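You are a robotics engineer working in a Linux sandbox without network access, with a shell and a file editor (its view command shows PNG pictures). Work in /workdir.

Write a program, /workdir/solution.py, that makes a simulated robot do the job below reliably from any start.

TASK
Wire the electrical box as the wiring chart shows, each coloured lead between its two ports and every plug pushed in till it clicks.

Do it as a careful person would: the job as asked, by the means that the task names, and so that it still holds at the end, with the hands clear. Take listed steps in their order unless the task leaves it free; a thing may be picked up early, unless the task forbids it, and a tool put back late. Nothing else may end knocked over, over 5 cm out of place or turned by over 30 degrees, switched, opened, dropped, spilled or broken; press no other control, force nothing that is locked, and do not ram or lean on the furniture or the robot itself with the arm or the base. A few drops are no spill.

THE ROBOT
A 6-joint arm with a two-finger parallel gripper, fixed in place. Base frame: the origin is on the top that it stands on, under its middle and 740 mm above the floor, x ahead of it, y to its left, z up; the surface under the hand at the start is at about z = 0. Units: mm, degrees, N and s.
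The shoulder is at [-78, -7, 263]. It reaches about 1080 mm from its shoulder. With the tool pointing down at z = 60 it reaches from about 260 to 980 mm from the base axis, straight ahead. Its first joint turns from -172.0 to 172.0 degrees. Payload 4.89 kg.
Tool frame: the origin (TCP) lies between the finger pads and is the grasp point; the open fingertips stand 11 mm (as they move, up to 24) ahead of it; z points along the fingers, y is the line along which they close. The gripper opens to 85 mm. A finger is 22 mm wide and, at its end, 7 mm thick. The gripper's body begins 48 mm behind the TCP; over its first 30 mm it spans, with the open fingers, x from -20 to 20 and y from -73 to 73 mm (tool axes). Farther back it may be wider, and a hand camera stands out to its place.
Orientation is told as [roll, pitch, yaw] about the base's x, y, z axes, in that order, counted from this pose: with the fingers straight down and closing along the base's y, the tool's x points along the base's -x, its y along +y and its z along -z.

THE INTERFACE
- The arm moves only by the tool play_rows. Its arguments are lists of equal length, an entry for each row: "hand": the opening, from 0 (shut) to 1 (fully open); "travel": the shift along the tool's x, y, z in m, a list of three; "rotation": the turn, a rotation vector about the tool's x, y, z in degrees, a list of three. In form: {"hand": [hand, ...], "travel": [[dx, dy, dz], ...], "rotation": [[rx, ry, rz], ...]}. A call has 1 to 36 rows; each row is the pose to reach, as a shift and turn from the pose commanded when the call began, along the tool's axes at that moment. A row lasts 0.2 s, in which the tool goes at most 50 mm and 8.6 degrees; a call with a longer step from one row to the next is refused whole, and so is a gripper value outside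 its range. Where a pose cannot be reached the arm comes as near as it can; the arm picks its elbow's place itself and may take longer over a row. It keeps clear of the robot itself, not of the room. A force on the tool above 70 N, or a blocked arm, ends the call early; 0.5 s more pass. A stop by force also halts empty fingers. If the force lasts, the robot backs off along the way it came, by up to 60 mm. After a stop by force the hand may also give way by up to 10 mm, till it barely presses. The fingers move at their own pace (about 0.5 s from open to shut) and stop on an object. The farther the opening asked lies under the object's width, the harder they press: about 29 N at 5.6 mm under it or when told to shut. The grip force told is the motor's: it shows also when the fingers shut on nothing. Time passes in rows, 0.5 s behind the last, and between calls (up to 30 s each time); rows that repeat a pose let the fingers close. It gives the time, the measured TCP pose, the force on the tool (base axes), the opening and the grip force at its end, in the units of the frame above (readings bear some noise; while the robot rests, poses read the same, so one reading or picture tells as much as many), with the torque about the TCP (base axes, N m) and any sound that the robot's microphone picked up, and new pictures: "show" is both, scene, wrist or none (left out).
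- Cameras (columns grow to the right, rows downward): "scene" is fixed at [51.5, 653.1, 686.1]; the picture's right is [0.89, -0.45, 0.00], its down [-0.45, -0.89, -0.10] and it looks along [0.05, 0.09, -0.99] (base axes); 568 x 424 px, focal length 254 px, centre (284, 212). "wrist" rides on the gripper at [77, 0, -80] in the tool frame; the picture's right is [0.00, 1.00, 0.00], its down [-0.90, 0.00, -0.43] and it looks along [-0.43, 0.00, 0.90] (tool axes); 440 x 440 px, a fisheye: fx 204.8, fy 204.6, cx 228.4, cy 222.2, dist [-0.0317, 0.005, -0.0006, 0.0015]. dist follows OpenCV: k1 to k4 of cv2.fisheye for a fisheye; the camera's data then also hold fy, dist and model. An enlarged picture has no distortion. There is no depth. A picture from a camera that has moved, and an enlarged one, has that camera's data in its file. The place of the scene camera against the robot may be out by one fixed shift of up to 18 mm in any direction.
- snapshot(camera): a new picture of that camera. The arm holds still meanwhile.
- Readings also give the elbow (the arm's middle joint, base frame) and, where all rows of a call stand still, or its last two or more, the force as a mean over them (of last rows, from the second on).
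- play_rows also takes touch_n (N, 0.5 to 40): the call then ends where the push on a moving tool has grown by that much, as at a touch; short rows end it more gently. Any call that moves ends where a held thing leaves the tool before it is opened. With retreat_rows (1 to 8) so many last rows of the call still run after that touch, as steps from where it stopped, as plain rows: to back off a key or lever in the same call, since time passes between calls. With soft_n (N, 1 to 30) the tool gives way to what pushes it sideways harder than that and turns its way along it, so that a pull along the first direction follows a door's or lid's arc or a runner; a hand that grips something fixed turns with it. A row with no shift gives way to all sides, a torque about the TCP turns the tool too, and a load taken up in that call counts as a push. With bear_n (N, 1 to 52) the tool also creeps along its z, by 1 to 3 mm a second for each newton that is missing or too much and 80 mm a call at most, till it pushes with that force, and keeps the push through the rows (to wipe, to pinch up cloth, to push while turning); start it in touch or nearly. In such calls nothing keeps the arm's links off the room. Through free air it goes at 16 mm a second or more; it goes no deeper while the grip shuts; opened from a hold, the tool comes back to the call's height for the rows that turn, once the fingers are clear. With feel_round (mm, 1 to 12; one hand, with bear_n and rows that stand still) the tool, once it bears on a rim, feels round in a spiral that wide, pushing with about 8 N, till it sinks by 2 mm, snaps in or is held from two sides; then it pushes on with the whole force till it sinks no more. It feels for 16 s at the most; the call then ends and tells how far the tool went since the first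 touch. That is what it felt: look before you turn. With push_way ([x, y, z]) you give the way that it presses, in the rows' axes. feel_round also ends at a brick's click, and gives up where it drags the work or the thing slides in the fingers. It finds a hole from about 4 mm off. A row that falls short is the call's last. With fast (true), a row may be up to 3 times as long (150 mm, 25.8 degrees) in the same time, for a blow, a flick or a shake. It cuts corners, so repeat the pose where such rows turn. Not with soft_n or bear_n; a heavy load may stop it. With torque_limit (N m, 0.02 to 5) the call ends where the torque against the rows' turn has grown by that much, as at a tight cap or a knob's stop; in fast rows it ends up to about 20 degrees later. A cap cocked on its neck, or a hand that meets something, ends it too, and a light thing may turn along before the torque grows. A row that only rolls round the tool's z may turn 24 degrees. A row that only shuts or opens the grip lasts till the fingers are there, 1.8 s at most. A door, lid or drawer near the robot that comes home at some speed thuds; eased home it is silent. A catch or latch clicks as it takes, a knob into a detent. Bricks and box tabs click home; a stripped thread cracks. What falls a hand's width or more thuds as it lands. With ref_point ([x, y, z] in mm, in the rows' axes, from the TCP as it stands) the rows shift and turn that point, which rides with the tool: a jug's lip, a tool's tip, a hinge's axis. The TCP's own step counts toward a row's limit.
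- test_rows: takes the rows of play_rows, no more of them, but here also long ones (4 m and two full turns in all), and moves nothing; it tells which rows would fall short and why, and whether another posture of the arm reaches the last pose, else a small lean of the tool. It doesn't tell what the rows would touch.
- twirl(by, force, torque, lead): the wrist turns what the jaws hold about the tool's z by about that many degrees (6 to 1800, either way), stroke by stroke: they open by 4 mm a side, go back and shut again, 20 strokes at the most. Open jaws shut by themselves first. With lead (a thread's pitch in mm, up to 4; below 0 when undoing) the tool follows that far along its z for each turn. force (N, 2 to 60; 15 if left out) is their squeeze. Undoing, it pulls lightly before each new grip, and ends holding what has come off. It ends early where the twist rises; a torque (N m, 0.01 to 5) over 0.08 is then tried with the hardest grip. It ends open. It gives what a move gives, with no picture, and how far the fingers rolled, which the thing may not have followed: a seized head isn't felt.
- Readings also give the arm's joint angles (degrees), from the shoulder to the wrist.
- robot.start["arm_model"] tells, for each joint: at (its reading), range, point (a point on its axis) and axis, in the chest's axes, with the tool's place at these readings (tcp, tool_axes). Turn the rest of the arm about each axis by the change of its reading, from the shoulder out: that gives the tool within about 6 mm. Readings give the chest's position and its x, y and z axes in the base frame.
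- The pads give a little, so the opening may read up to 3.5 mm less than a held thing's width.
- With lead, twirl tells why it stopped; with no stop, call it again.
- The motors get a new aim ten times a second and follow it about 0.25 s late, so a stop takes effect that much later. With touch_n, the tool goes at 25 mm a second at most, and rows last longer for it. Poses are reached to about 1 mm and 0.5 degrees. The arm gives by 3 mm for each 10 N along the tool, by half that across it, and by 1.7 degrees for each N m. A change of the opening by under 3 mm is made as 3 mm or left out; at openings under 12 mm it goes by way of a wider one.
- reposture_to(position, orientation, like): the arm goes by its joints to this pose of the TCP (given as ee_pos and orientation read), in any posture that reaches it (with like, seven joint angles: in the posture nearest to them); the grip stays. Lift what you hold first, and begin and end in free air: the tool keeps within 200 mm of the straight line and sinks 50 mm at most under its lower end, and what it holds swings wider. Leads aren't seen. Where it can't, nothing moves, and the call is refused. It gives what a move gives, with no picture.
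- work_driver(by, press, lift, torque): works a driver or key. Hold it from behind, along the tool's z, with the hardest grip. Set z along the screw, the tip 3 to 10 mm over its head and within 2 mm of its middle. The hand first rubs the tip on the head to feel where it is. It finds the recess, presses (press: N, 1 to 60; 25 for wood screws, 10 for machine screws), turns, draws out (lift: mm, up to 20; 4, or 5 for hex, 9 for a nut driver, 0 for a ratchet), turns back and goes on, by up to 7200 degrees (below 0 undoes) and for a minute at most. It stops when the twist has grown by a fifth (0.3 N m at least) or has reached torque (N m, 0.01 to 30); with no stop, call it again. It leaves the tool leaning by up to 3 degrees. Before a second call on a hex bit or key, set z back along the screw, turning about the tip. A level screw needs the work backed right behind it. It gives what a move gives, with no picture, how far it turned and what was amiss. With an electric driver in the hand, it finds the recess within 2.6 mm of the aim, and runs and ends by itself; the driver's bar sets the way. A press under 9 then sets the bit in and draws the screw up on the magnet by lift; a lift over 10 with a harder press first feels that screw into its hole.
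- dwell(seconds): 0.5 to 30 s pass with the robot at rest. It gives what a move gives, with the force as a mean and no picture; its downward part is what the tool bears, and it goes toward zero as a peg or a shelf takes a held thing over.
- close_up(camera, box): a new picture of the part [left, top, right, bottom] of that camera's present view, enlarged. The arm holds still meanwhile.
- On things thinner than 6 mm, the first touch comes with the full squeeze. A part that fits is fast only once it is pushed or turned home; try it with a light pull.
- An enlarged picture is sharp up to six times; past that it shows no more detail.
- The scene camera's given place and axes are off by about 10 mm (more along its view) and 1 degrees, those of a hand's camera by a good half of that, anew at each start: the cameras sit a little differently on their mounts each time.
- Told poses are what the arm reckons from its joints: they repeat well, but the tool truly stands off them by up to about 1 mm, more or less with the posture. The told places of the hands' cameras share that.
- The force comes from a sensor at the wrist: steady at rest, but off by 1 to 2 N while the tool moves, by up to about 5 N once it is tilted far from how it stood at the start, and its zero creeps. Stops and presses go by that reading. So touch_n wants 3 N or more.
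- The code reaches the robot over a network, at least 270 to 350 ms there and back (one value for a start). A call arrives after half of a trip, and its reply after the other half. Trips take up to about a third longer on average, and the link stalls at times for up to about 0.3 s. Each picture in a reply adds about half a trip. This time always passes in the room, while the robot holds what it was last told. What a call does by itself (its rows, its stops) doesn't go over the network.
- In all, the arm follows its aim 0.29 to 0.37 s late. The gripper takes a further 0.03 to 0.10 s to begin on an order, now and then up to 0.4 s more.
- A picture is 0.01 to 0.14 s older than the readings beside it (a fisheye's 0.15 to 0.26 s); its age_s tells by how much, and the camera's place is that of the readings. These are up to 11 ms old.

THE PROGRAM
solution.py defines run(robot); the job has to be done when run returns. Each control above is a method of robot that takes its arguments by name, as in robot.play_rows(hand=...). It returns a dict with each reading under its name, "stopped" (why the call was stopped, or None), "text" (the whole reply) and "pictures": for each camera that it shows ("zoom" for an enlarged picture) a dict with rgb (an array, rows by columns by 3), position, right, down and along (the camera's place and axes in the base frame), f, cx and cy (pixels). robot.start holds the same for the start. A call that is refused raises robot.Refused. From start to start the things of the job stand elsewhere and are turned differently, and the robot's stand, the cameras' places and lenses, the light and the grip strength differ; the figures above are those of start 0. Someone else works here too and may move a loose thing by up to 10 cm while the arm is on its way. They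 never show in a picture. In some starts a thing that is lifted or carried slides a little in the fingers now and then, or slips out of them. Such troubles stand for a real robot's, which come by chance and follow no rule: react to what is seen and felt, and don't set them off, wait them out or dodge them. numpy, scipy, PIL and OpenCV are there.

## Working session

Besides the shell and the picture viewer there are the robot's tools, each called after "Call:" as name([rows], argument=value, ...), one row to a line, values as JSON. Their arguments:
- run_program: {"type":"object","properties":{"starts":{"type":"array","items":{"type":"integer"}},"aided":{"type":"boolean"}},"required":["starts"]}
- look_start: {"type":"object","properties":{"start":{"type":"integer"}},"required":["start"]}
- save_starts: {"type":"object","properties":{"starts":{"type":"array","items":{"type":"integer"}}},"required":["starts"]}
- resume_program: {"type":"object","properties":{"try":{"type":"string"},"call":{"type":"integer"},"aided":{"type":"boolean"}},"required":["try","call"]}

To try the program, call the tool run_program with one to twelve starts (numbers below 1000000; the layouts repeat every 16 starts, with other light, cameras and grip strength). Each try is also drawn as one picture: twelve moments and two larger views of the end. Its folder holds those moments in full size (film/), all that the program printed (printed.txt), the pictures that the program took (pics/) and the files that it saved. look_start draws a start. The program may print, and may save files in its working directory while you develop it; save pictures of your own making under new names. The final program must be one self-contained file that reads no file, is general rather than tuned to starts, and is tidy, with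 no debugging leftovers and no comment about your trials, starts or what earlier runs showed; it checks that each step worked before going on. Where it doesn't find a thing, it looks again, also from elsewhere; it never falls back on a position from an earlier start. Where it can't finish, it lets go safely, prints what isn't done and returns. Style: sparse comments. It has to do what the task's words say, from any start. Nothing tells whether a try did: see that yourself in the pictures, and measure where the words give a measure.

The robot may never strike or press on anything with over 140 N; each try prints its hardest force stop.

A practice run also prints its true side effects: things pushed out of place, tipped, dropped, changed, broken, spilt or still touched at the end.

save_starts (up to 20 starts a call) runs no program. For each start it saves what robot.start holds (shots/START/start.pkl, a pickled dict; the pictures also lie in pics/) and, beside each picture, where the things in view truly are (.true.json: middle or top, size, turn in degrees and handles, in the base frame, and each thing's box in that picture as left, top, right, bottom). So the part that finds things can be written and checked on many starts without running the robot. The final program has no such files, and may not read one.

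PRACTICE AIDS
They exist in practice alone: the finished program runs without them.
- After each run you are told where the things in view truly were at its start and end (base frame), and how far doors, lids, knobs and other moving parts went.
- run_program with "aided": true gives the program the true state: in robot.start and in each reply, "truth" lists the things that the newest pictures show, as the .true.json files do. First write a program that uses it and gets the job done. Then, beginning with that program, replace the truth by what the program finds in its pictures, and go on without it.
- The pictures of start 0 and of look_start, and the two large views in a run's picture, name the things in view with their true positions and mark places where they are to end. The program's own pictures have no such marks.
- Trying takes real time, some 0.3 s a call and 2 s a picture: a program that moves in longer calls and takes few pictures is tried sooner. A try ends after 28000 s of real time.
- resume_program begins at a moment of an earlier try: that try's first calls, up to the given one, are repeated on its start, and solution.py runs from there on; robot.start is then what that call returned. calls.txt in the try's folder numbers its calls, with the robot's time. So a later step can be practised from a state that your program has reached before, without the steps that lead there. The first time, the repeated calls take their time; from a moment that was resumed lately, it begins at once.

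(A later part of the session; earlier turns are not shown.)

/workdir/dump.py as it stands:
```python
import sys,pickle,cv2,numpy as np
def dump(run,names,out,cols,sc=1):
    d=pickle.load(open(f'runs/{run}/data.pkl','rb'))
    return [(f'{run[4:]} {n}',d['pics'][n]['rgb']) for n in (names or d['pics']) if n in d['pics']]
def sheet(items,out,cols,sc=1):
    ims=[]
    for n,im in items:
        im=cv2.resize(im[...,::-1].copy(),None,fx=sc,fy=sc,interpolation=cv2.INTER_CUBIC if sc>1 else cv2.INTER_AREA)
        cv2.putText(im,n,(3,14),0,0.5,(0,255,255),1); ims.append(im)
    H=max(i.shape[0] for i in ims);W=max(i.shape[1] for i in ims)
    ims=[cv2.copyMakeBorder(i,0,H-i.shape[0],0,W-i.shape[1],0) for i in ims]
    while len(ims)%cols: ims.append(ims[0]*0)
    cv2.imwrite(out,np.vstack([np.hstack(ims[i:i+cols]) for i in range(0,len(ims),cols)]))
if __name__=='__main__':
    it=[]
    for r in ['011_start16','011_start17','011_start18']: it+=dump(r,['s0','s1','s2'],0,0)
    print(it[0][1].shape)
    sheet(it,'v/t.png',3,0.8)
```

```bash
cd /workdir && cat src/c_bench.py src/d_plugs.py src/e_chart.py; cat sv.py off.py t6.py
```

```text
# ---------------------------------------------------------------- finding the bench and the ports

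def mat_frames(pictures):
    """Likely bench frames, best first, from the dark mat on the table and the blue wall behind it."""
    cell, n = 6.0, 220
    points = grid([-n * cell, -n * cell, 0], [cell, 0, 0], [0, cell, 0], 2 * n + 1, 2 * n + 1)
    layers = []
    for picture, mount in pictures:
        view = View(picture, Frame(), mount)
        rgb, seen = view.sample(points).astype(np.float32) + 4, view.sees(points)
        grey = seen & (rgb.min(2) > 0.67 * rgb.max(2)) & (rgb.max(2) > 45)
        blue = seen & (rgb[..., 2] > 1.5 * rgb[..., 0])
        layers.append(np.dstack([np.log(rgb.mean(2)), grey, blue]).astype(np.float32))
    deep, wide = (int(round(half / cell)) for half in MAT_HALF)
    found = []
    for heading in np.arange(0, 180, 2.0):
        spin = cv2.getRotationMatrix2D((n, n), heading, 1)
        score, wall = 0, 0
        for layer in layers:
            light, grey, blue = np.moveaxis(cv2.warpAffine(layer, spin, layer.shape[:2]), 2, 0)
            wall = wall + blue
            for axis, half, span, weight in ((1, deep, (3, 2 * wide), 1.0), (0, wide, (2 * deep, 3), 0.6)):
                rise = np.roll(light, -2, axis) - np.roll(light, 2, axis)
                rise *= (np.roll(grey, -2, axis) > 0.9) & (np.roll(grey, 2, axis) > 0.9)
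                for side in (1, -1):
                    edge = cv2.boxFilter(np.clip((side * rise - 0.15) / 0.25, 0, 1), -1, span)
                    score = score + weight * np.roll(edge, -side * half, axis)
        v, u = np.unravel_index(np.argmax(score), score.shape)
        band = wall[max(v - wide, 0):v + wide]
        facing = heading if band[:, u + 85:u + 130].sum() >= band[:, max(u - 130, 0):max(u - 85, 0)].sum() else heading - 180
        found.append((score[v, u], turn([heading, 0, 0]) @ [(u - n) * cell, (v - n) * cell, 0], facing))
    _, middle, heading = max(found, key=lambda f: f[0])
    return [Frame(*(middle - MAT_MIDDLE * ahead(h)), wrap(h)) for h in (heading, heading + 180)]


def hole_response(view, middle, half_y, half_z, scale):
    """How much each place of the port face around a point looks like a dark hole in a light frame."""
    y, z = np.meshgrid(np.arange(-10 * scale, 10 * scale + 1), np.arange(-8 * scale, 8 * scale + 1))
    hole = np.clip(6.2 * scale - abs(y) + 0.5, 0, 1) * np.clip(4.2 * scale - abs(z) + 0.5, 0, 1)
    pattern = cv2.GaussianBlur((1 - hole).astype(np.float32), (0, 0), 0.4 * scale)
    points = grid(middle + [0, -half_y - 10, -half_z - 8], [0, 1 / scale, 0], [0, 0, 1 / scale],
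                  2 * (half_y + 10) * scale + 1, 2 * (half_z + 8) * scale + 1)
    face = view.sample(points, view.rgb.astype(np.float32).mean(2))
    response = cv2.matchTemplate(face, pattern, cv2.TM_CCOEFF_NORMED)
    inner = points[8 * scale:-8 * scale, 10 * scale:-10 * scale]
    return response * view.sees(inner, 6), inner


def first_ports(view):
    """Matches the holes in a wide picture to the pattern of ports: {port: pixel}."""
    response, points = hole_response(view, np.array([0, 0, 70.0]), 330, 110, 2)
    peaks = points[(response > 0.72) & (response == cv2.dilate(response, np.ones((21, 21))))][:80]
    holes, model = peaks[:, 1] + 1j * peaks[:, 2], PORTS[:, 1] + 1j * PORTS[:, 2]
    best, best_score = {}, 7.0
    for (a, b), (i, j) in itertools.product(itertools.permutations(holes, 2), ((0, 4), (1, 5), (1, 4), (7, 10))):
        scale = (b - a) / (model[j] - model[i])
        if not 0.75 < abs(scale) < 1.3 or abs(np.angle(scale)) > 0.25:
            continue
        gaps = np.abs((a + scale * (model - model[i]))[:, None] - holes)
        score = np.sum(np.clip(1.3 - gaps.min(1) / 8, 0, 1))
        if score > best_score:
            best_score = score
            best = {k: view.project(peaks[gaps[k].argmin()]) for k in range(12) if gaps[k].min() < 8}
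    return best


def port_pixels(view, reach):
    """The exact pixel of each port that shows within reach (mm) of where it is expected."""
    found = {}
    for k in np.flatnonzero(view.sees(PORTS, 10)):
        response, points = hole_response(view, PORTS[k], reach, reach, 4)
        v, u = np.unravel_index(np.argmax(response), response.shape)
        if response[v, u] > 0.88 and 0 < v < response.shape[0] - 1 and 0 < u < response.shape[1] - 1:
            fine = [0.5 * (a - c) / (a - 2 * b + c) for a, b, c in (response[v, u - 1:u + 2], response[v - 1:v + 2, u])]
            found[k] = view.project(points[v, u] + np.array([0, *fine]) / 4)
    return found


def adjust(sightings, frame, mount):
    """The bench frame and the camera's mount that best explain all sightings of the ports."""
    def residuals(values):
        errors = [View(picture, Frame(*values[:4]), values[4:]).project(PORTS[list(found)]) - list(found.values())
                  for picture, found in sightings if found]
        return np.concatenate([np.concatenate(errors).ravel(), values[2:3] / 3, values[4:7] / 30, values[7:] / 2])
    fit = least_squares(residuals, np.concatenate([frame.values, mount]), loss="soft_l1", f_scale=0.5)
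    return Frame(*fit.x[:4]), fit.x[4:], float(np.sqrt(np.mean(fit.fun ** 2)))


FURNITURE = (Block((0, -248, 0), (75, 248, 168)), Block((75, -230, 0), (150, 230, 120)),
             Block((345, -900, 0), (400, 900, 1000)))
CHART_ROOM = Block((-110, -260, -300), (230, 235, 3), (20, -480, 95, -5, 58, 0))
CALIBRATION_POSES = ((-170, 0, 200, 0, 35, 0), (-110, 90, 140, 0, 45, 0), (-110, 50, 150, -35, 35, 0),
                     (-110, 0, 230, 0, 5, 0), (-110, -60, 150, 35, 35, 0), (-110, -90, 140, 0, 45, 0),
                     (-90, 0, 110, 0, 35, 0))


def find_box(arm):
    """Finds the box from afar, then looks at its ports from several sides to calibrate the camera."""
    pictures = [(picture, None) for picture in arm.robot.start["pictures"].values()]
    for attempt in range(3):
        for frame in mat_frames(pictures):
            arm.frame = frame
            high = pose_at([-200, (0, 120, -120)[attempt], 350], 0, 10)
            if arm.follow([raised(arm.pose, 360), high], opening=FULL_OPEN, rest=1):
                continue
            view = arm.look(PORTS, 30)
            sightings = [(view.picture, first_ports(view))]
            if sightings[0][1]:
                arm.frame, arm.mount, _ = adjust(sightings, arm.frame, arm.mount)
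                arm.solids = [*FURNITURE, CHART_ROOM]
                if calibrate(arm, sightings):
                    return
            pictures = pictures[-2:] + [(arm.snapshot().picture, None)]
        pictures.append((arm.robot.snapshot(camera="scene")["pictures"]["scene"], None))
    raise Trouble("the box was not found")


def calibrate(arm, sightings):
    for pose in np.array(CALIBRATION_POSES, float):
        if arm.clearance(arm.line(arm.pose, [pose], 15.0), FULL_OPEN, True) < 20 or arm.follow([pose], rest=2):
            continue
        facing = pose[1] - pose[0] * math.tan(math.radians(pose[3]))
        view = arm.look(PORTS[np.abs(PORTS[:, 1] - facing) < min(200, 40 + 0.8 * pose[2])], 10)
        sightings.append((view.picture, port_pixels(view, 12)))
        arm.frame, arm.mount, _ = adjust(sightings, arm.frame, arm.mount)
    sightings = [(picture, port_pixels(View(picture, arm.frame, arm.mount), 3)) for picture, _ in sightings]
    if sum(len(found) >= 4 for _, found in sightings) < 4:
        return False
    arm.frame, arm.mount, error = adjust(sightings, arm.frame, arm.mount)
    log("CAL", arm.frame.values, arm.mount, error)
    return error < 0.8


# ---------------------------------------------------------------- seeing plugs

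CORNERS = np.array(list(itertools.product((-1, 1), repeat=3)), float)
RING = np.array([[0, math.cos(a), math.sin(a)] for a in np.arange(12) * math.pi / 6])
PARTS = {"body": np.concatenate([CORNERS * (BODY - 1.5 * (1 - np.eye(3)[i])) for i in range(3)]),
         "nose": CORNERS * NOSE + [BODY[0] + NOSE[0], 0, 0],
         "cone": np.concatenate([RING * 3.75 + [-BODY[0], 0, 0], RING * 2.9 + [-BODY[0] - 6.7, 0, 0]])}
GROUND = grid([TABLE_EDGE + 8, -440, 0], [6, 0, 0], [0, 6, 0], 55, 148).reshape(-1, 3)
TABLE_GAIN = 0.38
CELL = 1.5
HEADINGS = np.arange(-180.0, 180.0, 10.0)


def on_mat(points, margin=0.0):
    return (np.abs(points[..., 0] - MAT_MIDDLE) < MAT_HALF[0] + margin) & (np.abs(points[..., 1]) < MAT_HALF[1] + margin)


def opponents(rgb):
    r, g, b = np.moveaxis(np.log(rgb + 12.0), -1, 0)
    return (r - (g + b) / 2) + 0.866j * (g - b)


def neutral_tint(view):
    """The camera's colour cast, from the bluish mat."""
    points = GROUND[view.sees(GROUND) & on_mat(GROUND)]
    return opponents(np.median(view.sample(points), 0)) + 0.018 + 0.01j


class Sight:
    """A view taken apart into brightness and the colours of the leads."""

    def __init__(self, view, tint):
        self.view = view
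        rgb = cv2.GaussianBlur(view.rgb.astype(np.float32), (0, 0), 0.6)
        colour = opponents(rgb) - tint
        off_hue = np.abs(wrap(np.angle(colour, deg=True)[..., None] - HUES))
        self.chroma = np.abs(colour).astype(np.float32)
        self.kind = np.where(off_hue.min(2) < 30, off_hue.argmin(2), -1)
        self.light = np.log(rgb.max(2) + 12)
        ground = GROUND[view.sees(GROUND)]
        levels = view.sample(ground, self.light) - TABLE_GAIN * ~on_mat(ground) if len(ground) > 20 else self.light
        self.mat_light = float(np.median(levels))

    def mask(self, colour):
        if colour == WHITE:
            return ramp(self.chroma, 0.16, 0.09) * ramp(self.light - self.mat_light, 0.1, 0.28)
        return ramp(self.chroma, 0.07, 0.15) * (self.kind == colour)

    def leads(self, points, hidden=()):
        """For each colour, how surely a lead shows at the points; white is told only from the dark mat."""
        shown = np.ones(self.light.shape, np.float32)
        for plug in hidden:
            plug.paint(self.view, shown, 0, 3)
        masks = np.array([self.view.sample(points, self.mask(colour) * shown) for colour in range(len(COLOURS))])
        masks[WHITE] *= on_mat(points, -6)
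        return masks * self.view.sees(points)

    def tone(self, colour):
        """Falls at the outline of a plug of this colour."""
        if colour == WHITE:
            return self.light - 1.5 * np.clip(self.chroma - 0.08, 0, 0.3)
        return np.sqrt(self.chroma * (self.kind == colour) + np.float32(0.1))


class Plug:
    def __init__(self, colour, pose, score=0.0):
        self.colour, self.pose, self.score = colour, np.array(pose, float), score
        self.place, self.heading, self.axes = self.pose[:3], self.pose[3], turn(self.pose[3:])
        roll = wrap(2 * self.pose[5]) / 2
        self.on_side = abs(roll) > 42
        self.half_width, self.half_height = BODY[[2, 1]] if self.on_side else BODY[1:]
        askew = roll - math.copysign(90, roll) * self.on_side
        propped = self.place[2] > self.half_height + 1.8 or abs(self.pose[4]) > 5
        height = max(self.place[2], self.half_height + BODY[0] * abs(self.axes[2, 0])) if propped else self.half_height
        self.upright = pose_at([*self.place[:2], height], wrap(self.heading), self.pose[4] * propped,
                               np.clip(askew, -20, 20) * (abs(askew) > 12))

    def points(self, local):
        return self.place + np.asarray(local, float) @ self.axes.T

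    def hull(self, view, part="body"):
        return cv2.convexHull(view.project(self.points(PARTS[part])).astype(np.float32))

    def paint(self, view, image, value, grow=0):
        for part in PARTS:
            hull = self.hull(view, part).round().astype(np.int32)
            cv2.fillConvexPoly(image, hull, value)
            cv2.polylines(image, [hull], True, value, 2 * grow + 1)

    def outline(self, view):
        """Points of the plug on its visible outline, their outward normals in the picture, and which are dark."""
        camera = (view.place - self.place) @ self.axes
        hulls = {part: self.hull(view, part) for part in PARTS}
        in_front = {"nose": camera[0] > BODY[0], "cone": camera[0] < -BODY[0]}
        hiders = {"body": [part for part in in_front if in_front[part]],
                  "nose": [] if in_front["nose"] else ["body"], "cone": [] if in_front["cone"] else ["body"]}
        points, normals, dark = [], [], []
        for part, corners in PARTS.items():
            uv = view.project(self.points(corners))
            ring = cv2.convexHull(uv.astype(np.float32), returnPoints=False)[:, 0]
            lengths = np.linalg.norm(uv[np.roll(ring, -1)] - uv[ring], axis=1)
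            ends = np.cumsum(lengths)
            for at in (np.arange(count := 48 if part == "body" else 14) + 0.5) / count * ends[-1]:
                k = int(np.searchsorted(ends, at))
                a, b, share = ring[k], ring[(k + 1) % len(ring)], 1 - (ends[k] - at) / lengths[k]
                pixel, (du, dv) = uv[a] + share * (uv[b] - uv[a]), (uv[b] - uv[a]) / lengths[k]
                if all(cv2.pointPolygonTest(hulls[other], tuple(pixel), False) < 0 for other in hiders[part]):
                    points.append(corners[a] + share * (corners[b] - corners[a]))
                    normals.append(np.array([dv, -du]) * np.sign(np.dot([dv, -du], pixel - uv.mean(0))))
                    dark.append(part != "body")
        return np.array(points), np.array(normals), np.array(dark)


def outline_scorer(plug, sight, blur):
    """A function that rates poses near the plug's by the contrast along the outline, blurred over so many mm."""
    view = sight.view
    points, normals, dark = plug.outline(view)
    across = np.linalg.norm(np.ptp(view.project(plug.place + view.axes[:, :2].T * [[0.7], [-0.7]]), axis=0)) / 1.4
    reach = max(blur * across, 0.9)
    layers = cv2.GaussianBlur(np.dstack([sight.tone(plug.colour), -sight.light]), (0, 0), 0.5 * reach)
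    layer = dark.astype(int)
    either_way = 0.6 if plug.colour == WHITE else 0.0

    def score(poses):
        uv = view.project(poses[:, None, :3] + points @ turn(poses[:, 3:]).transpose(0, 2, 1))
        drop = (pixels(layers, uv - reach * normals) - pixels(layers, uv + reach * normals))[:, np.arange(len(layer)), layer]
        drop = np.maximum(drop, -either_way * drop * ~dark)
        return np.mean(drop / (drop + np.where(dark, 0.35, 0.2)), 1)
    return score


def fit_plug(plug, sights, spread, blurs=(1.6, 0.8, 0.4), rest=None):
    """Moves a plug till its outline fits the pictures; rest draws it to a pose that it is likely to have."""
    noise = np.random.default_rng(0)
    spread = np.array(spread, float)
    step = np.diag(spread)
    for blur in blurs:
        scorers = [outline_scorer(plug, sight, blur) for sight in sights]
        pose = plug.pose
        for _ in range(5):
            moves = noise.standard_normal((110, 6)) @ step
            moves[0] = 0
            poses = pose + np.concatenate([moves[:, :3] @ turn([plug.heading, 0, 0]).T, moves[:, 3:]], 1)
            scores = np.mean([scorer(poses) for scorer in scorers], 0)
            strain = 0 if rest is None else np.log1p(np.sum(((poses - rest[0]) / rest[1]) ** 2, 1))
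            best = np.argsort(0.012 * strain - scores)[:16]
            pose = poses[best[:8]].mean(0)
            values, vectors = np.linalg.eigh(0.7 * moves[best].T @ moves[best] / len(best) + 0.2 * step.T @ step)
            step = (vectors * np.sqrt(np.maximum(values, 0))).T
        plug = Plug(plug.colour, pose, float(np.mean([scorer(pose[None]) for scorer in scorers])))
        step = np.linalg.qr(np.concatenate([step, np.diag(0.12 * blur * spread)]))[1]
    return plug


@functools.cache
def plug_kernels():
    """For each heading, the kernels that pick out a plug's body, its surroundings, and its dark ends."""
    offsets = grid([-36, -36, 0], [CELL, 0, 0], [0, CELL, 0], 49, 49).reshape(-1, 3)
    x, y, _ = np.moveaxis(offsets @ turn([[heading, 0, 0] for heading in HEADINGS]), -1, 0)

    def zone(at_x, half_x, at_y, half_y):
        weights = ramp(half_x - np.abs(x - at_x), -0.7, 0.7) * ramp(half_y - np.abs(np.abs(y) - at_y), -0.7, 0.7)
        return (weights / weights.sum(1, keepdims=True)).astype(np.float32).T
    nose, cord = zone(22, 4, 0, 5), zone(-29, 4, 0, 1.8)
    ends = 0.5 * zone(-20, 2.5, 0, 2.5) + 0.25 * nose - 0.25 * cord - 0.3 * zone(-22, 4, 8, 3) - 0.2 * zone(23, 4, 12, 3)
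    return zone(0, 15, 0, 7), 0.15 * cord - 0.2 * nose - 0.2 * zone(0, 14, 14, 3), ends


def find_plugs(sight, colour, low, high, seated, solids):
    """The loose plugs of a colour that lie between two corners on the table, best first."""
    view, low = sight.view, np.array(low, float) - 36
    points = grid([*low, 11], [CELL, 0, 0], [0, CELL, 0], *((np.array(high) + 36 - low) / CELL).astype(int))
    free = np.ones(sight.light.shape, np.float32)
    for plug in seated:
        plug.paint(view, free, 0, 2)
    valid = view.sees(points) * view.sample(points, free) * np.all([solid.distance(points - [8, 0, 0]) > 0 for solid in solids], 0)
    body = (view.sample(points, sight.mask(colour)) * valid).astype(np.float32)
    hollows = cv2.morphologyEx(view.sample(points, sight.light), cv2.MORPH_BLACKHAT, np.ones((11, 11)))
    dark = (ramp(hollows, 0.1, 0.55) * valid).astype(np.float32)
    likely = (cv2.blur(body, (9, 9)) > 0.55) & (cv2.dilate(dark, np.ones((33, 33))) > 0.3)
    v, u = np.nonzero(likely[24:-24, 24:-24])
    if not len(v):
        return []
    body, dark = (sliding_window_view(layer, (49, 49))[v, u].reshape(len(v), -1) for layer in (body, dark))
    inner, around, ends = plug_kernels()
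    match = (body @ inner) ** 2 * (0.45 + body @ around + dark @ ends)
    places, found = points[v + 24, u + 24] - 4 * UP, []
    while match.max() > 0.45 and len(found) < 8:
        k, first = np.unravel_index(match.argmax(), match.shape)
        gaps = np.linalg.norm(places - places[k], axis=1)
        for way in (first, (first + len(HEADINGS) // 2) % len(HEADINGS)):
            plug = fit_plug(Plug(colour, pose_at(places[k], HEADINGS[way])), [sight], (2.5, 2.5, 0, 6, 0, 0), (1.6, 0.8))
            plug.score += 0.5 * match[gaps < 4, way].max()
            found.append(plug)
        match[gaps < 14] = 0
    return distinct(found)


def distinct(plugs):
    """Leaves out the plugs that claim a part of a better one."""
    spine = [[x, 0, 0] for x in (-20, -8, 0, 8, 21)]
    kept = []
    for plug in sorted(plugs, key=lambda p: -p.score):
        if all(np.linalg.norm(plug.points(spine)[:, None] - other.points(spine), axis=2).min() > 7.5 for other in kept):
            kept.append(plug)
    return kept


def settle_plug(plug, sights):
    """The exact pose of a plug on the table: flat, on its side, or propped up and twisted by a cord."""
    fits = []
    for roll, height, freedom in ((0, BODY[2], 1), (90, BODY[1], 1), (30, 13, 2.5), (-30, 13, 2.5), (65, 13, 2.5), (-65, 13, 2.5)):
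        start = pose_at([*plug.place[:2], height], plug.heading, 8 * (1 - freedom), roll)
        rest = start, np.array([1e3, 1e3, 1.0, 1e3, 3.0, 5.0]) * freedom ** 2
        fit = fit_plug(Plug(plug.colour, start), sights, (2, 2, 0, 4, 0, 0), (1.6, 0.7))
        fit = fit_plug(fit, sights, (1.5, 1, 1.5 * freedom, 2, 4 * freedom, 6 * freedom), (1.2, 0.6, 0.35), rest)
        fits.append((fit.score - 0.015 * (freedom - 1), fit))
    return max(fits, key=lambda pair: pair[0])[1]


# ---------------------------------------------------------------- the chart

CHART = np.array([95.0, -480.0, 95.0, -8.0, 58.0, 0.0])
CHART_MARKS = np.array([[up, pitch * (2.5 - i), 0] for pitch, up in ((55.0, 0), (66.0, 123)) for i in range(6)])
CHART_POSES = ((-130, -220, 330, -35, 55, 0), (-160, -150, 340, -40, 55, 0), (-150, -280, 230, -25, 60, 0),
               (-200, -60, 330, -50, 50, 0), (-60, -200, 380, -60, 50, 0))


def chart_pose(sight):
    """Finds the sheet beside the box by its dark strip of port numbers and the coloured ends of its lines."""
    edges = [((x, y), (step, 0)) for x, step in ((7, 1), (-37, -1)) for y in np.arange(-165, 166, 55)]
    edges += [((x, 172 * side), (0, side)) for x in (-4, -15, -26) for side in (-1, 1)]
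    points, normals = (np.pad(part, ((0, 0), (0, 1))) for part in np.array(edges, float).transpose(1, 0, 2))
    painted = cv2.GaussianBlur(ramp(sight.chroma, 0.07, 0.15), (0, 0), 2.5)
    pose = CHART
    for spans, counts, reach in (((126, 84, 16), (43, 29, 17), 6.0), ((8, 8, 2), (9, 9, 9), 2.5)):
        moves = np.array(list(itertools.product(*(np.linspace(-s, s, n) for s, n in zip(spans, counts)))))
        poses = pose + np.pad(np.insert(moves, 2, 0, 1), ((0, 0), (0, 2)))

        def sample(local, image):
            return sight.view.sample(poses[:, None, :3] + local @ turn(poses[:, 3:]).transpose(0, 2, 1), image)
        strip = np.tanh((sample(points + reach * normals, sight.light) - sample(points - reach * normals, sight.light)) / 0.5)
        marks = sample(CHART_MARKS, painted) - sample(CHART_MARKS + [16, 0, 0] * np.sign(CHART_MARKS[:, :1] - 60), painted)
        pose = poses[(np.clip(strip, 0, 1).mean(1) + marks.mean(1)).argmax()]
    return pose


def chart_wiring(sight, pose):
    """The lower and upper port of each colour, or None where more than one end in a row is unclear."""
    patch = grid([-4, -4, 0], [2, 0, 0], [0, 2, 0], 5, 5).reshape(-1, 3)
    points = pose[:3] + (CHART_MARKS[:, None] + patch) @ turn(pose[3:]).T
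    light = sight.view.sample(points, sight.light)
    shares = np.array([sight.view.sample(points, sight.mask(colour)) for colour in range(WHITE)])
    white = (1 - shares.sum(0)) * (light > np.median(light) - 0.2)
    shares = (np.concatenate([shares, [white]]) * sight.view.sees(points)).mean(2)
    wiring = np.stack([linear_sum_assignment(-shares[:, row:row + 6])[1] + row for row in (0, 6)], 1)
    one_white = np.sort(shares[WHITE].reshape(2, 6))[:, -2].max() < 0.3
    return wiring if one_white and np.sort(np.take_along_axis(shares, wiring, 1), 0)[1].min() > 0.6 else None


def read_chart(arm, tint):
    corners = CHART[:3] + np.array([[x, y, 0] for x in (-110, 190) for y in (-250, 250)]) @ turn(CHART[3:]).T
    for pose in np.array(CHART_POSES, float):
        if arm.travel(pose, FULL_OPEN):
            sight = Sight(arm.look(corners), tint)
            place = chart_pose(sight)
            wiring = chart_wiring(sight, place)
            if wiring is not None:
                arm.solids = [*FURNITURE, Block((-108, -222, -200), (212, 220, 3), place)]
                return wiring
    raise Trouble("the chart could not be read")
"""python3 sv.py run first count  -> rectified survey maps"""
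from off import *
from dump import sheet
import re,sys
def surveys(run):
    out=[]
    for l in open(glob.glob(f'/workdir/runs/{run}*')[0]+'/log.txt'):
        m=re.match(r'(\d+)s survey (\d+)',l)
        if m: out.append((int(m[1]),int(m[2])))
    return out
def mosaic(run,n,sc=0.6,ylim=440):
    P=grid([40,ylim,3],[0,-1/sc,0],[-1/sc,0,0],int(2*ylim*sc),int(440*sc))
    im=np.zeros(P.shape,np.uint8)
    for k in (0,2,1):
        v=look(run,n+k); s=v.sees(P)
        if k==1: s&=np.abs(P[...,1])<165
        im[s]=v.sample(P)[s]
    return im
if __name__=='__main__':
    run=sys.argv[1]; S=surveys(run)
    idx=eval(sys.argv[2]) if len(sys.argv)>2 else range(len(S))
    sc=float(sys.argv[3]) if len(sys.argv)>3 else 0.5
    sheet([(f'{k}: {S[k][0]}s',mosaic(run,S[k][1],sc)) for k in idx if k<len(S)],'v/t.png',int(1400/(880*sc)),1)
import pickle,glob,sys,os
import numpy as np
np.set_printoptions(precision=2,suppress=True,linewidth=170)
G={}
for f in sorted(glob.glob('/workdir/src/[a-h]_*.py')): exec(compile(open(f).read(),f,'exec'),G)
globals().update(G)
def load(run):
    d=pickle.load(open(f'/workdir/runs/{run}/data.pkl','rb'))
    fr=Frame(*d['frame']); d['F']=fr
    d['V']={k:View(p,fr,d['mount']) for k,p in d['pics'].items()}
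    T=[]
    tr=[d['truth'][i] for i in sorted(d['truth']) if i<3]
    seen={}
    for t in tr:
        for th in (t['things'] if isinstance(t,dict) else t or []):
            if 'plug' in th['name']: seen[(th['name'],tuple(th['centre']))]=th
    for th in seen.values():
        c=fr.axes.T@(th['centre']-fr.origin); h=wrap(th['yaw']+90-fr.values[3])
        T.append((th['name'].split()[0],c-5.5*ahead(h),h))
    d['T']=T
    return d
RUNS=[os.path.basename(os.path.dirname(p)) for p in sorted(glob.glob('/workdir/runs/*/data.pkl'))]
def look(run,n):
    d=pickle.load(open(glob.glob(f'/workdir/runs/{run}*')[0]+f'/look{n:03d}.pkl','rb')); v=View(d['picture'],Frame(*d['frame']),d['mount']); v.pose=d['pose']; v.time=d['time']; return v
def nlooks(run): return len(glob.glob(f'/workdir/runs/{run}*/look*.pkl'))
from off import *
from sv import surveys
from dump import sheet
from t2 import draw
import re
W=np.array([1,6,4,11,0,8,5,9,3,7,2,10]).reshape(6,2)
col={p:c for c in range(6) for p in W[c]}
items=[]
for run in ('015_start16','015_start18'):
    seat={}
    for l in open(f'runs/{run}/log.txt'):
        m=re.match(r'(\d+)s seated \d+ (\d+)',l)
        if m: seat[int(m[2])]=int(m[1])
    tint=neutral_tint(look(run,surveys(run)[0][1]+1))
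    for t,n in surveys(run)[8:24:3]:
        S=Sight(look(run,n+1),tint); im=S.view.rgb.copy(); o=[]
        for p in range(12):
            if seat.get(p,1e9)<t and S.view.sees(PORTS[p]):
                h=Plug(col[p],plug_at(p,SEATED))
                f=fit_plug(h,[S],(2.5,0.4,0,0,0,0),(1.5,0.7))
                o.append(f'{p}:{f.pose[0]-SEATED:4.1f}/{f.score:.2f}')
        print(run[4:],t,*o)
    items.append((run,im))
sheet(items,'v/t.png',2,1.5)
```

```bash
cd /workdir && ls runs | tail -30; grep -v -E "held|costs|width|examine|press" runs/021_start22/log.txt | cut -c1-200
```

```text
013_start27
013_start28
013_start29
013_start30
013_start34
013_start35
014_start16
014_start18
015_start16
015_start18
016_start16
016_start18
016_start22
017_start18
017_start21
017_start22
017_start25
018_start16
018_start18
018_start21
018_start22
019_start18
020_start16
020_start18
020_start21
020_start22
021_start16
021_start18
021_start21
021_start22
28s CAL [649.2 169.0 0.83 90.0] [-0.11 -4.2 0.43 -0.40 -0.20 -0.13] 0.17
37s chart [1 6 4 11 0 8 5 9 3 7 2 10] [141.0 -486.0 95.0]
42s survey 11 <red [-127.7 221.7 7.0 26.5 0.00 0.00] 0.87> <red [-105.6 175.2 7.0 23.2 0.00 0.00] 0.77> <orange [-50.6 59.4 7.0 -20.1 0.00 0.00] 0.94> <orange [-67.9 10.3 7.0 -19.6 0.00 0.00] 0.85> <y
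42s next <red [-127.7 221.7 7.0 26.5 0.00 0.00] 0.87> 1
54s grasp 15 <red [-128.0 222.5 6.9 25.6 0.51 -0.38] 0.48> <red [-128.2 222.5 7.3 25.5 1.00 -0.09] 0.45> 0.07 (0 35 0) -1.50 1.50 [0.00 0.00 45.0]
60s carry [-90.0 175.2 280.0 25.6] [-90.0 175.2 390.0 25.6] [-172.5 -43.0 390.0 -60.0] [-172.5 -43.0 340.0 -60.0] [-170.0 96.0 170.0 -48.0] [-100.0 96.0 70.0 0.00] [-44.0 96.0 40.0 0.00]
90s push -20.1 [-1.40 1.40 -0.60] 
98s SEATED 1
101s survey 17 <red [-203.0 -32.4 7.0 -78.7 0.00 0.00] 0.93> <orange [-50.3 59.4 7.0 -18.8 0.00 0.00] 0.94> <orange [-67.1 9.9 7.0 -19.7 0.00 0.00] 0.82> <yellow [-90.4 -106.6 7.0 4.3 0.00 0.00] 0.81>
101s next <yellow [-96.1 -54.5 7.0 5.4 0.00 0.00] 0.74> 0
113s grasp 21 <yellow [-95.9 -54.2 6.8 6.2 0.95 0.00] 0.48> <yellow [-98.1 -54.4 10.8 6.5 -0.76 4.8] 0.47> 0.07 (0 35 0) -1.50 1.50 [0.00 0.00 45.0]
120s carry [-90.0 -106.6 280.0 6.2] [-90.0 -106.6 390.0 6.2] [-232.5 21.0 390.0 -60.0] [-232.5 21.0 340.0 -60.0] [-230.0 160.0 170.0 -48.0] [-100.0 160.0 70.0 0.00] [-44.0 160.0 40.0 0.00]
150s push -17.5 [1.70 -1.30 0.20] 
156s SEATED 0
160s survey 23 <red [-203.2 -32.3 7.0 -78.6 0.00 0.00] 0.87> <orange [-50.6 59.5 7.0 -19.8 0.00 0.00] 0.94> <orange [-67.4 10.3 7.0 -19.8 0.00 0.00] 0.84> <yellow [-271.7 60.0 7.0 -122.8 0.00 0.00] 0.
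160s next <orange [-50.6 59.5 7.0 -19.8 0.00 0.00] 0.94> 4
171s grasp 27 <orange [-50.5 59.2 6.9 -19.4 0.60 -0.38] 0.50> <orange [-51.9 59.5 9.6 -20.0 0.33 -6.7] 0.50> 0.07 (0 35 0) -1.50 1.50 [0.00 0.00 45.0]
177s carry [-90.0 10.3 280.0 -19.4] [-90.0 10.3 390.0 -19.4] [-232.5 -235.0 390.0 -60.0] [-232.5 -235.0 340.0 -60.0] [-230.0 -96.0 170.0 -48.0] [-100.0 -96.0 70.0 0.00] [-44.0 -96.0 40.0 0.00]
205s push -19.3 [-1.40 -0.10 0.30] 
212s SEATED 4
215s survey 29 <red [-174.1 -53.0 7.0 -88.1 0.00 0.00] 0.73> <orange [-271.6 -170.2 7.0 -126.2 0.00 0.00] 0.87> <yellow [-271.6 59.9 7.0 -122.5 0.00 0.00] 0.72> <green [-7.9 333.6 7.0 -16.3 0.00 0.00]
215s next <blue [-127.3 -177.4 7.0 24.1 0.00 0.00] 0.80> 3
226s grasp 33 <blue [-126.4 -177.0 6.9 22.6 0.82 -0.15] 0.41> <blue [-126.6 -177.0 7.2 22.4 1.22 -0.32] 0.39> 0.55 (0 35 0) -1.50 5.2 [0.00 0.00 45.0]
233s carry [-90.0 -157.8 280.0 15.8] [-90.0 -157.8 390.0 15.8] [-172.5 -141.0 390.0 -60.0] [-172.5 -141.0 340.0 -60.0] [-170.0 -32.0 170.0 -48.0] [-100.0 -32.0 70.0 0.00] [-44.0 -32.0 40.0 0.00]
262s push -18.6 [-3.2 0.50 -0.30] 
269s SEATED 3
272s survey 35 <red [-174.3 -53.0 7.0 -87.1 0.00 0.00] 0.73> <orange [-272.1 -169.8 7.0 -125.5 0.00 0.00] 0.86> <yellow [-271.7 59.7 7.0 -120.9 0.00 0.00] 0.74> <green [-7.8 333.7 7.0 -16.2 0.00 0.00]
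272s next <white [-60.4 -279.2 7.0 -53.2 0.00 0.00] 0.95> 2
284s grasp 39 <white [-60.0 -278.5 6.7 -53.7 0.27 -0.13] 0.54> <white [-60.2 -278.4 7.0 -53.5 0.55 -0.03] 0.55> 0.07 (0 35 0) -1.50 1.50 [0.00 0.00 45.0]
290s carry [-90.0 -251.7 280.0 -53.7] [-90.0 -251.7 390.0 -53.7] [-156.0 154.5 390.0 30.0] [-156.0 154.5 340.0 30.0] [-170.0 32.0 170.0 24.0] [-100.0 32.0 70.0 0.00] [-44.0 32.0 40.0 0.00]
319s push -18.7 [-1.40 0.50 0.40] 
326s SEATED 2
329s survey 41 <red [-173.9 -53.8 7.0 -87.5 0.00 0.00] 0.61> <orange [-271.7 -170.4 7.0 -125.3 0.00 0.00] 0.87> <yellow [-272.6 57.6 7.0 -120.4 0.00 0.00] 0.73> <green [-7.8 333.1 7.0 -17.2 0.00 0.00]
329s next <green [-7.8 333.1 7.0 -17.2 0.00 0.00] 0.95> 5
340s grasp 45 <green [-6.9 333.2 6.9 -18.7 0.47 -0.33] 0.44> <green [-6.9 333.4 6.9 -18.8 0.22 -0.16] 0.44> 3.0 (0 0 0) 0 1.50 [0.00 0.00 45.0]
346s carry [-43.6 305.1 80.0 -18.6] [-130.0 240.0 80.0 -19.0] [-130.0 240.0 45.0 -19.0] [-130.0 240.0 30.0 -19.0]
360s STAGED
364s survey 46 <red [-173.8 -53.7 7.0 -87.9 0.00 0.00] 0.61> <orange [-271.0 -170.0 7.0 -125.1 0.00 0.00] 0.85> <yellow [-271.1 59.7 7.0 -121.2 0.00 0.00] 0.72> <green [-119.7 268.5 7.0 17.0 0.00 0.00
364s next <green [-119.7 268.5 7.0 17.0 0.00 0.00] 0.85> 5
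374s grasp 50 <green [-119.7 268.8 7.1 17.3 0.66 0.71] 0.41> <green [-119.7 268.7 7.1 17.1 1.11 0.55] 0.39> 3.7 (0 15 0) 13 5.2 [0.00 0.00 45.0]
381s carry [-122.5 265.7 80.0 17.6] [-130.0 260.0 80.0 17.0] [-130.0 260.0 45.0 17.0] [-130.0 260.0 30.0 17.0]
393s STAGED
397s survey 51 <red [-173.8 -54.2 7.0 -88.4 0.00 0.00] 0.60> <orange [-271.4 -170.5 7.0 -125.3 0.00 0.00] 0.85> <yellow [-271.5 59.7 7.0 -123.0 0.00 0.00] 0.73> <green [-130.7 260.2 7.0 17.1 0.00 0.00
397s next <green [-130.7 260.2 7.0 17.1 0.00 0.00] 0.91> 5
408s grasp 55 <green [-130.2 260.7 6.8 16.6 0.41 -0.39] 0.43> <green [-130.3 260.3 7.1 16.4 0.88 -0.77] 0.42> 0.07 (0 35 0) -1.50 1.50 [0.00 0.00 45.0]
414s carry [-103.4 218.1 280.0 16.6] [-103.4 218.1 390.0 16.6] [-172.5 -299.0 390.0 -60.0] [-172.5 -299.0 340.0 -60.0] [-170.0 -160.0 170.0 -48.0] [-100.0 -160.0 70.0 0.00] [-44.0 -160.0 40.0 0.00]
445s push -19.2 [-1.90 -0.20 0.20] 
452s SEATED 5
456s survey 57 <red [-174.0 -54.0 7.0 -87.1 0.00 0.00] 0.62> <orange [-271.1 -170.3 7.0 -125.3 0.00 0.00] 0.86> <yellow [-271.4 59.6 7.0 -121.9 0.00 0.00] 0.74> <green [-195.7 -304.9 7.0 -112.3 0.00 0
456s next <green [-195.7 -304.9 7.0 -112.3 0.00 0.00] 0.83> 9
469s grasp 61 <green [-196.0 -304.5 6.6 -109.6 1.01 0.01] 0.41> <green [-195.9 -304.3 7.3 -109.3 1.21 -0.55] 0.40> 0.08 (0 35 0) -1.50 1.50 [0.00 0.00 45.0]
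475s carry [-182.1 -260.9 100.0 -109.4] [-120.0 -38.0 146.0 0.00] [-79.0 -38.0 121.0 0.00] [-44.0 -38.0 106.0 0.00]
493s push -19.3 [-1.80 0.60 0.00] 
500s SEATED 9
503s survey 63 <red [-173.8 -53.7 7.0 -88.4 0.00 0.00] 0.63> <orange [-271.3 -169.8 7.0 -125.6 0.00 0.00] 0.87> <yellow [-271.3 59.8 7.0 -122.4 0.00 0.00] 0.72> <blue [-193.4 -136.6 7.0 -72.0 0.00 0.0
503s next <yellow [-271.3 59.8 7.0 -122.4 0.00 0.00] 0.72> 8
517s grasp 67 <yellow [-272.2 57.8 7.0 -121.7 1.05 -0.25] 0.43> <yellow [-270.9 59.6 11.5 -121.2 -1.49 6.6] 0.44> 0.07 (0 35 0) -1.50 1.50 [0.00 0.00 45.0]
523s carry [-235.5 88.1 100.0 -121.6] [-120.0 38.0 146.0 0.00] [-79.0 38.0 121.0 0.00] [-44.0 38.0 106.0 0.00]
542s push -18.6 [1.60 0.20 -0.10] 
549s SEATED 8
552s survey 69 <red [-173.8 -53.9 7.0 -87.5 0.00 0.00] 0.61> <orange [-271.0 -170.2 7.0 -126.2 0.00 0.00] 0.87> <blue [-193.3 -136.8 7.0 -71.7 0.00 0.00] 0.87> <white [-211.5 122.7 7.0 92.0 0.00 0.00]
552s next <white [-211.5 122.7 7.0 92.0 0.00 0.00] 0.93> 10
574s grasp 73 <white [-211.6 122.5 7.5 92.3 -0.04 -0.11] 0.49> <white [-211.4 122.5 7.1 92.2 -0.45 -0.97] 0.48> 3.2 (180 15 0) 0 1.50 [0.00 0.00 45.0]
580s carry [-193.9 95.1 80.0 92.3] [-190.0 160.0 80.0 45.0] [-190.0 160.0 45.0 45.0] [-190.0 160.0 30.0 45.0]
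594s STAGED
601s survey 74 <red [-173.6 -53.4 7.0 -88.1 0.00 0.00] 0.71> <orange [-271.5 -170.0 7.0 -125.3 0.00 0.00] 0.85> <blue [-194.0 -137.4 7.0 -73.3 0.00 0.00] 0.86> <white [-185.2 166.5 7.0 80.3 0.00 0.00]
601s next <white [-185.2 166.5 7.0 80.3 0.00 0.00] 0.92> 10
621s grasp 78 <white [-185.3 165.9 7.6 79.8 0.00 0.44] 0.49> <white [-184.9 166.1 7.0 80.1 0.16 -0.91] 0.46> 3.1 (180 15 0) 0 1.50 [0.00 0.00 45.0]
628s carry [-174.7 125.6 80.0 79.8] [-190.0 160.0 80.0 45.0] [-190.0 160.0 45.0 45.0] [-190.0 160.0 30.0 45.0]
641s STAGED
647s survey 79 <red [-173.5 -53.3 7.0 -87.8 0.00 0.00] 0.71> <orange [-271.3 -170.5 7.0 -125.9 0.00 0.00] 0.87> <blue [-193.9 -138.2 7.0 -74.3 0.00 0.00] 0.87> <white [-181.7 165.8 7.0 79.8 0.00 0.00]
647s next <blue [-193.9 -138.2 7.0 -74.3 0.00 0.00] 0.87> 7
658s grasp 83 <blue [-194.0 -138.0 6.9 -75.1 -0.87 0.12] 0.42> <blue [-194.3 -137.9 7.2 -74.9 -0.21 0.23] 0.42> 0.08 (0 35 0) -1.50 1.50 [0.00 0.00 45.0]
665s carry [-180.6 -106.7 100.0 -75.4] [-120.0 114.0 146.0 0.00] [-79.0 114.0 121.0 0.00] [-44.0 114.0 106.0 0.00]
682s push -19.8 [-0.80 0.50 -0.60] 
688s SEATED 7
692s survey 85 <red [-173.4 -53.4 7.0 -87.4 0.00 0.00] 0.73> <orange [-271.4 -170.4 7.0 -125.8 0.00 0.00] 0.85> <white [-127.7 208.7 7.0 99.1 0.00 0.00] 0.86>
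692s next <white [-127.7 208.7 7.0 99.1 0.00 0.00] 0.86> 10
713s grasp 89 <white [-128.0 206.9 9.5 101.0 0.07 89.7] 0.51> <white [-127.7 207.0 9.1 100.9 0.06 89.6] 0.49> 3.1 (180 15 0) 0 1.50 [0.00 0.00 45.0]
720s carry [-134.4 154.1 80.0 100.9] [-160.0 200.0 80.0 45.0] [-160.0 200.0 45.0 45.0] [-160.0 200.0 30.0 45.0]
735s STAGED
745s survey 90 <red [-173.5 -53.4 7.0 -87.9 0.00 0.00] 0.70> <orange [-270.9 -170.0 7.0 -125.8 0.00 0.00] 0.91> <white [-165.2 190.4 7.0 99.1 0.00 0.00] 0.82>
745s next <orange [-270.9 -170.0 7.0 -125.8 0.00 0.00] 0.91> 11
758s grasp 94 <orange [-270.9 -170.1 6.7 -125.0 0.92 0.36] 0.46> <orange [-269.9 -168.6 10.2 -124.2 -0.07 5.8] 0.48> 0.07 (0 35 0) -1.50 1.50 [0.00 0.00 45.0]
765s carry [-234.5 -147.6 100.0 -124.8] [-120.0 -190.0 146.0 0.00] [-79.0 -190.0 121.0 0.00] [-44.0 -190.0 106.0 0.00]
784s push -19.6 [-1.70 0.10 -0.30] 
791s SEATED 11
794s survey 96 <red [-173.3 -53.2 7.0 -86.6 0.00 0.00] 0.84> <white [-165.5 191.1 7.0 97.9 0.00 0.00] 0.83>
794s next <white [-165.5 191.1 7.0 97.9 0.00 0.00] 0.83> 10
817s grasp 100 <white [-165.8 189.4 9.6 99.9 0.08 89.1] 0.51> <white [-165.7 189.1 9.7 99.3 -2.6 -20.7] 0.48> 3.1 (180 15 0) 0 1.50 [0.00 0.00 45.0]
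823s carry [-161.1 142.2 80.0 99.8] [-190.0 160.0 80.0 45.0] [-190.0 160.0 45.0 45.0] [-190.0 160.0 30.0 45.0]
839s STAGED
846s survey 101 <red [-173.2 -53.8 7.0 -86.8 0.00 0.00] 0.81> <white [-114.3 158.3 7.0 55.2 0.00 0.00] 0.98>
846s next <white [-114.3 158.3 7.0 55.2 0.00 0.00] 0.98> 10
856s grasp 105 <white [-115.0 157.2 10.3 56.7 1.26 53.2] 0.57> <white [-115.4 156.6 11.5 55.6 -0.06 53.2] 0.57> 3.6 (0 0 0) 0 5.2 [0.00 0.00 45.0]
862s carry [-125.1 119.4 80.0 56.7] [-160.0 180.0 80.0 57.0] [-160.0 180.0 45.0 57.0] [-160.0 180.0 30.0 57.0]
878s STAGED
882s survey 106 <red [-173.0 -53.2 7.0 -87.1 0.00 0.00] 0.77> <white [-104.8 166.4 7.0 58.7 0.00 0.00] 0.86>
882s next <white [-104.8 166.4 7.0 58.7 0.00 0.00] 0.86> 10
892s grasp 110 <white [-105.1 166.2 8.3 58.9 5.4 -0.14] 0.54> <white [-105.4 166.0 8.6 59.1 7.1 0.85] 0.52> 0.24 (0 35 0) -1.50 1.50 [0.00 0.00 45.0]
898s carry [-118.8 125.6 100.0 58.7] [-120.0 -114.0 146.0 0.00] [-79.0 -114.0 121.0 0.00] [-44.0 -114.0 106.0 0.00]
915s push -18.9 [-2.7 0.10 -0.50] 
922s SEATED 10
925s survey 112 <red [-173.3 -54.3 7.0 -85.7 0.00 0.00] 0.72>
925s next <red [-173.3 -54.3 7.0 -85.7 0.00 0.00] 0.72> 6
936s grasp 116 <red [-173.5 -54.1 6.6 -87.0 0.13 -0.01] 0.37> <red [-173.8 -53.8 7.2 -87.2 1.34 -0.71] 0.40> 0.78 (0 35 0) -1.50 5.2 [0.00 0.00 45.0]
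942s carry [-166.7 -9.3 100.0 -87.2] [-120.0 190.0 146.0 0.00] [-79.0 190.0 121.0 0.00] [-44.0 190.0 106.0 0.00]
960s push -19.0 [-1.50 -0.10 0.50] 
967s SEATED 6
970s survey 118
```

```bash
cd /workdir && ls runs/021_start22 | grep -v look; grep -n -i -E "stop|force above|70" runs/021_start22/calls.txt | head; sed -n 1,3p runs/021_start22/calls.txt | cut -c1-300; cat runs/021_start22/printed.txt | tail -30 | cut -c1-250; python3 sv.py 021_start22 "range(8,20)" 0.5
```

```text
calls.txt
film
film.png
log.txt
pics
printed.txt
solution.py
70:70 133.2 s play_rows
90:90 170.7 s play_rows
170:170 330.0 s close_up
197:197 370.8 s play_rows
270:270 503.8 s close_up
370:370 621.6 s close_up
422:422 701.0 s play_rows
423:423 701.4 s close_up
424:424 702.4 s test_rows
425:425 702.8 s test_rows
1 5.1 s play_rows
2 5.5 s close_up
3 8.1 s play_rows
seated 12
```

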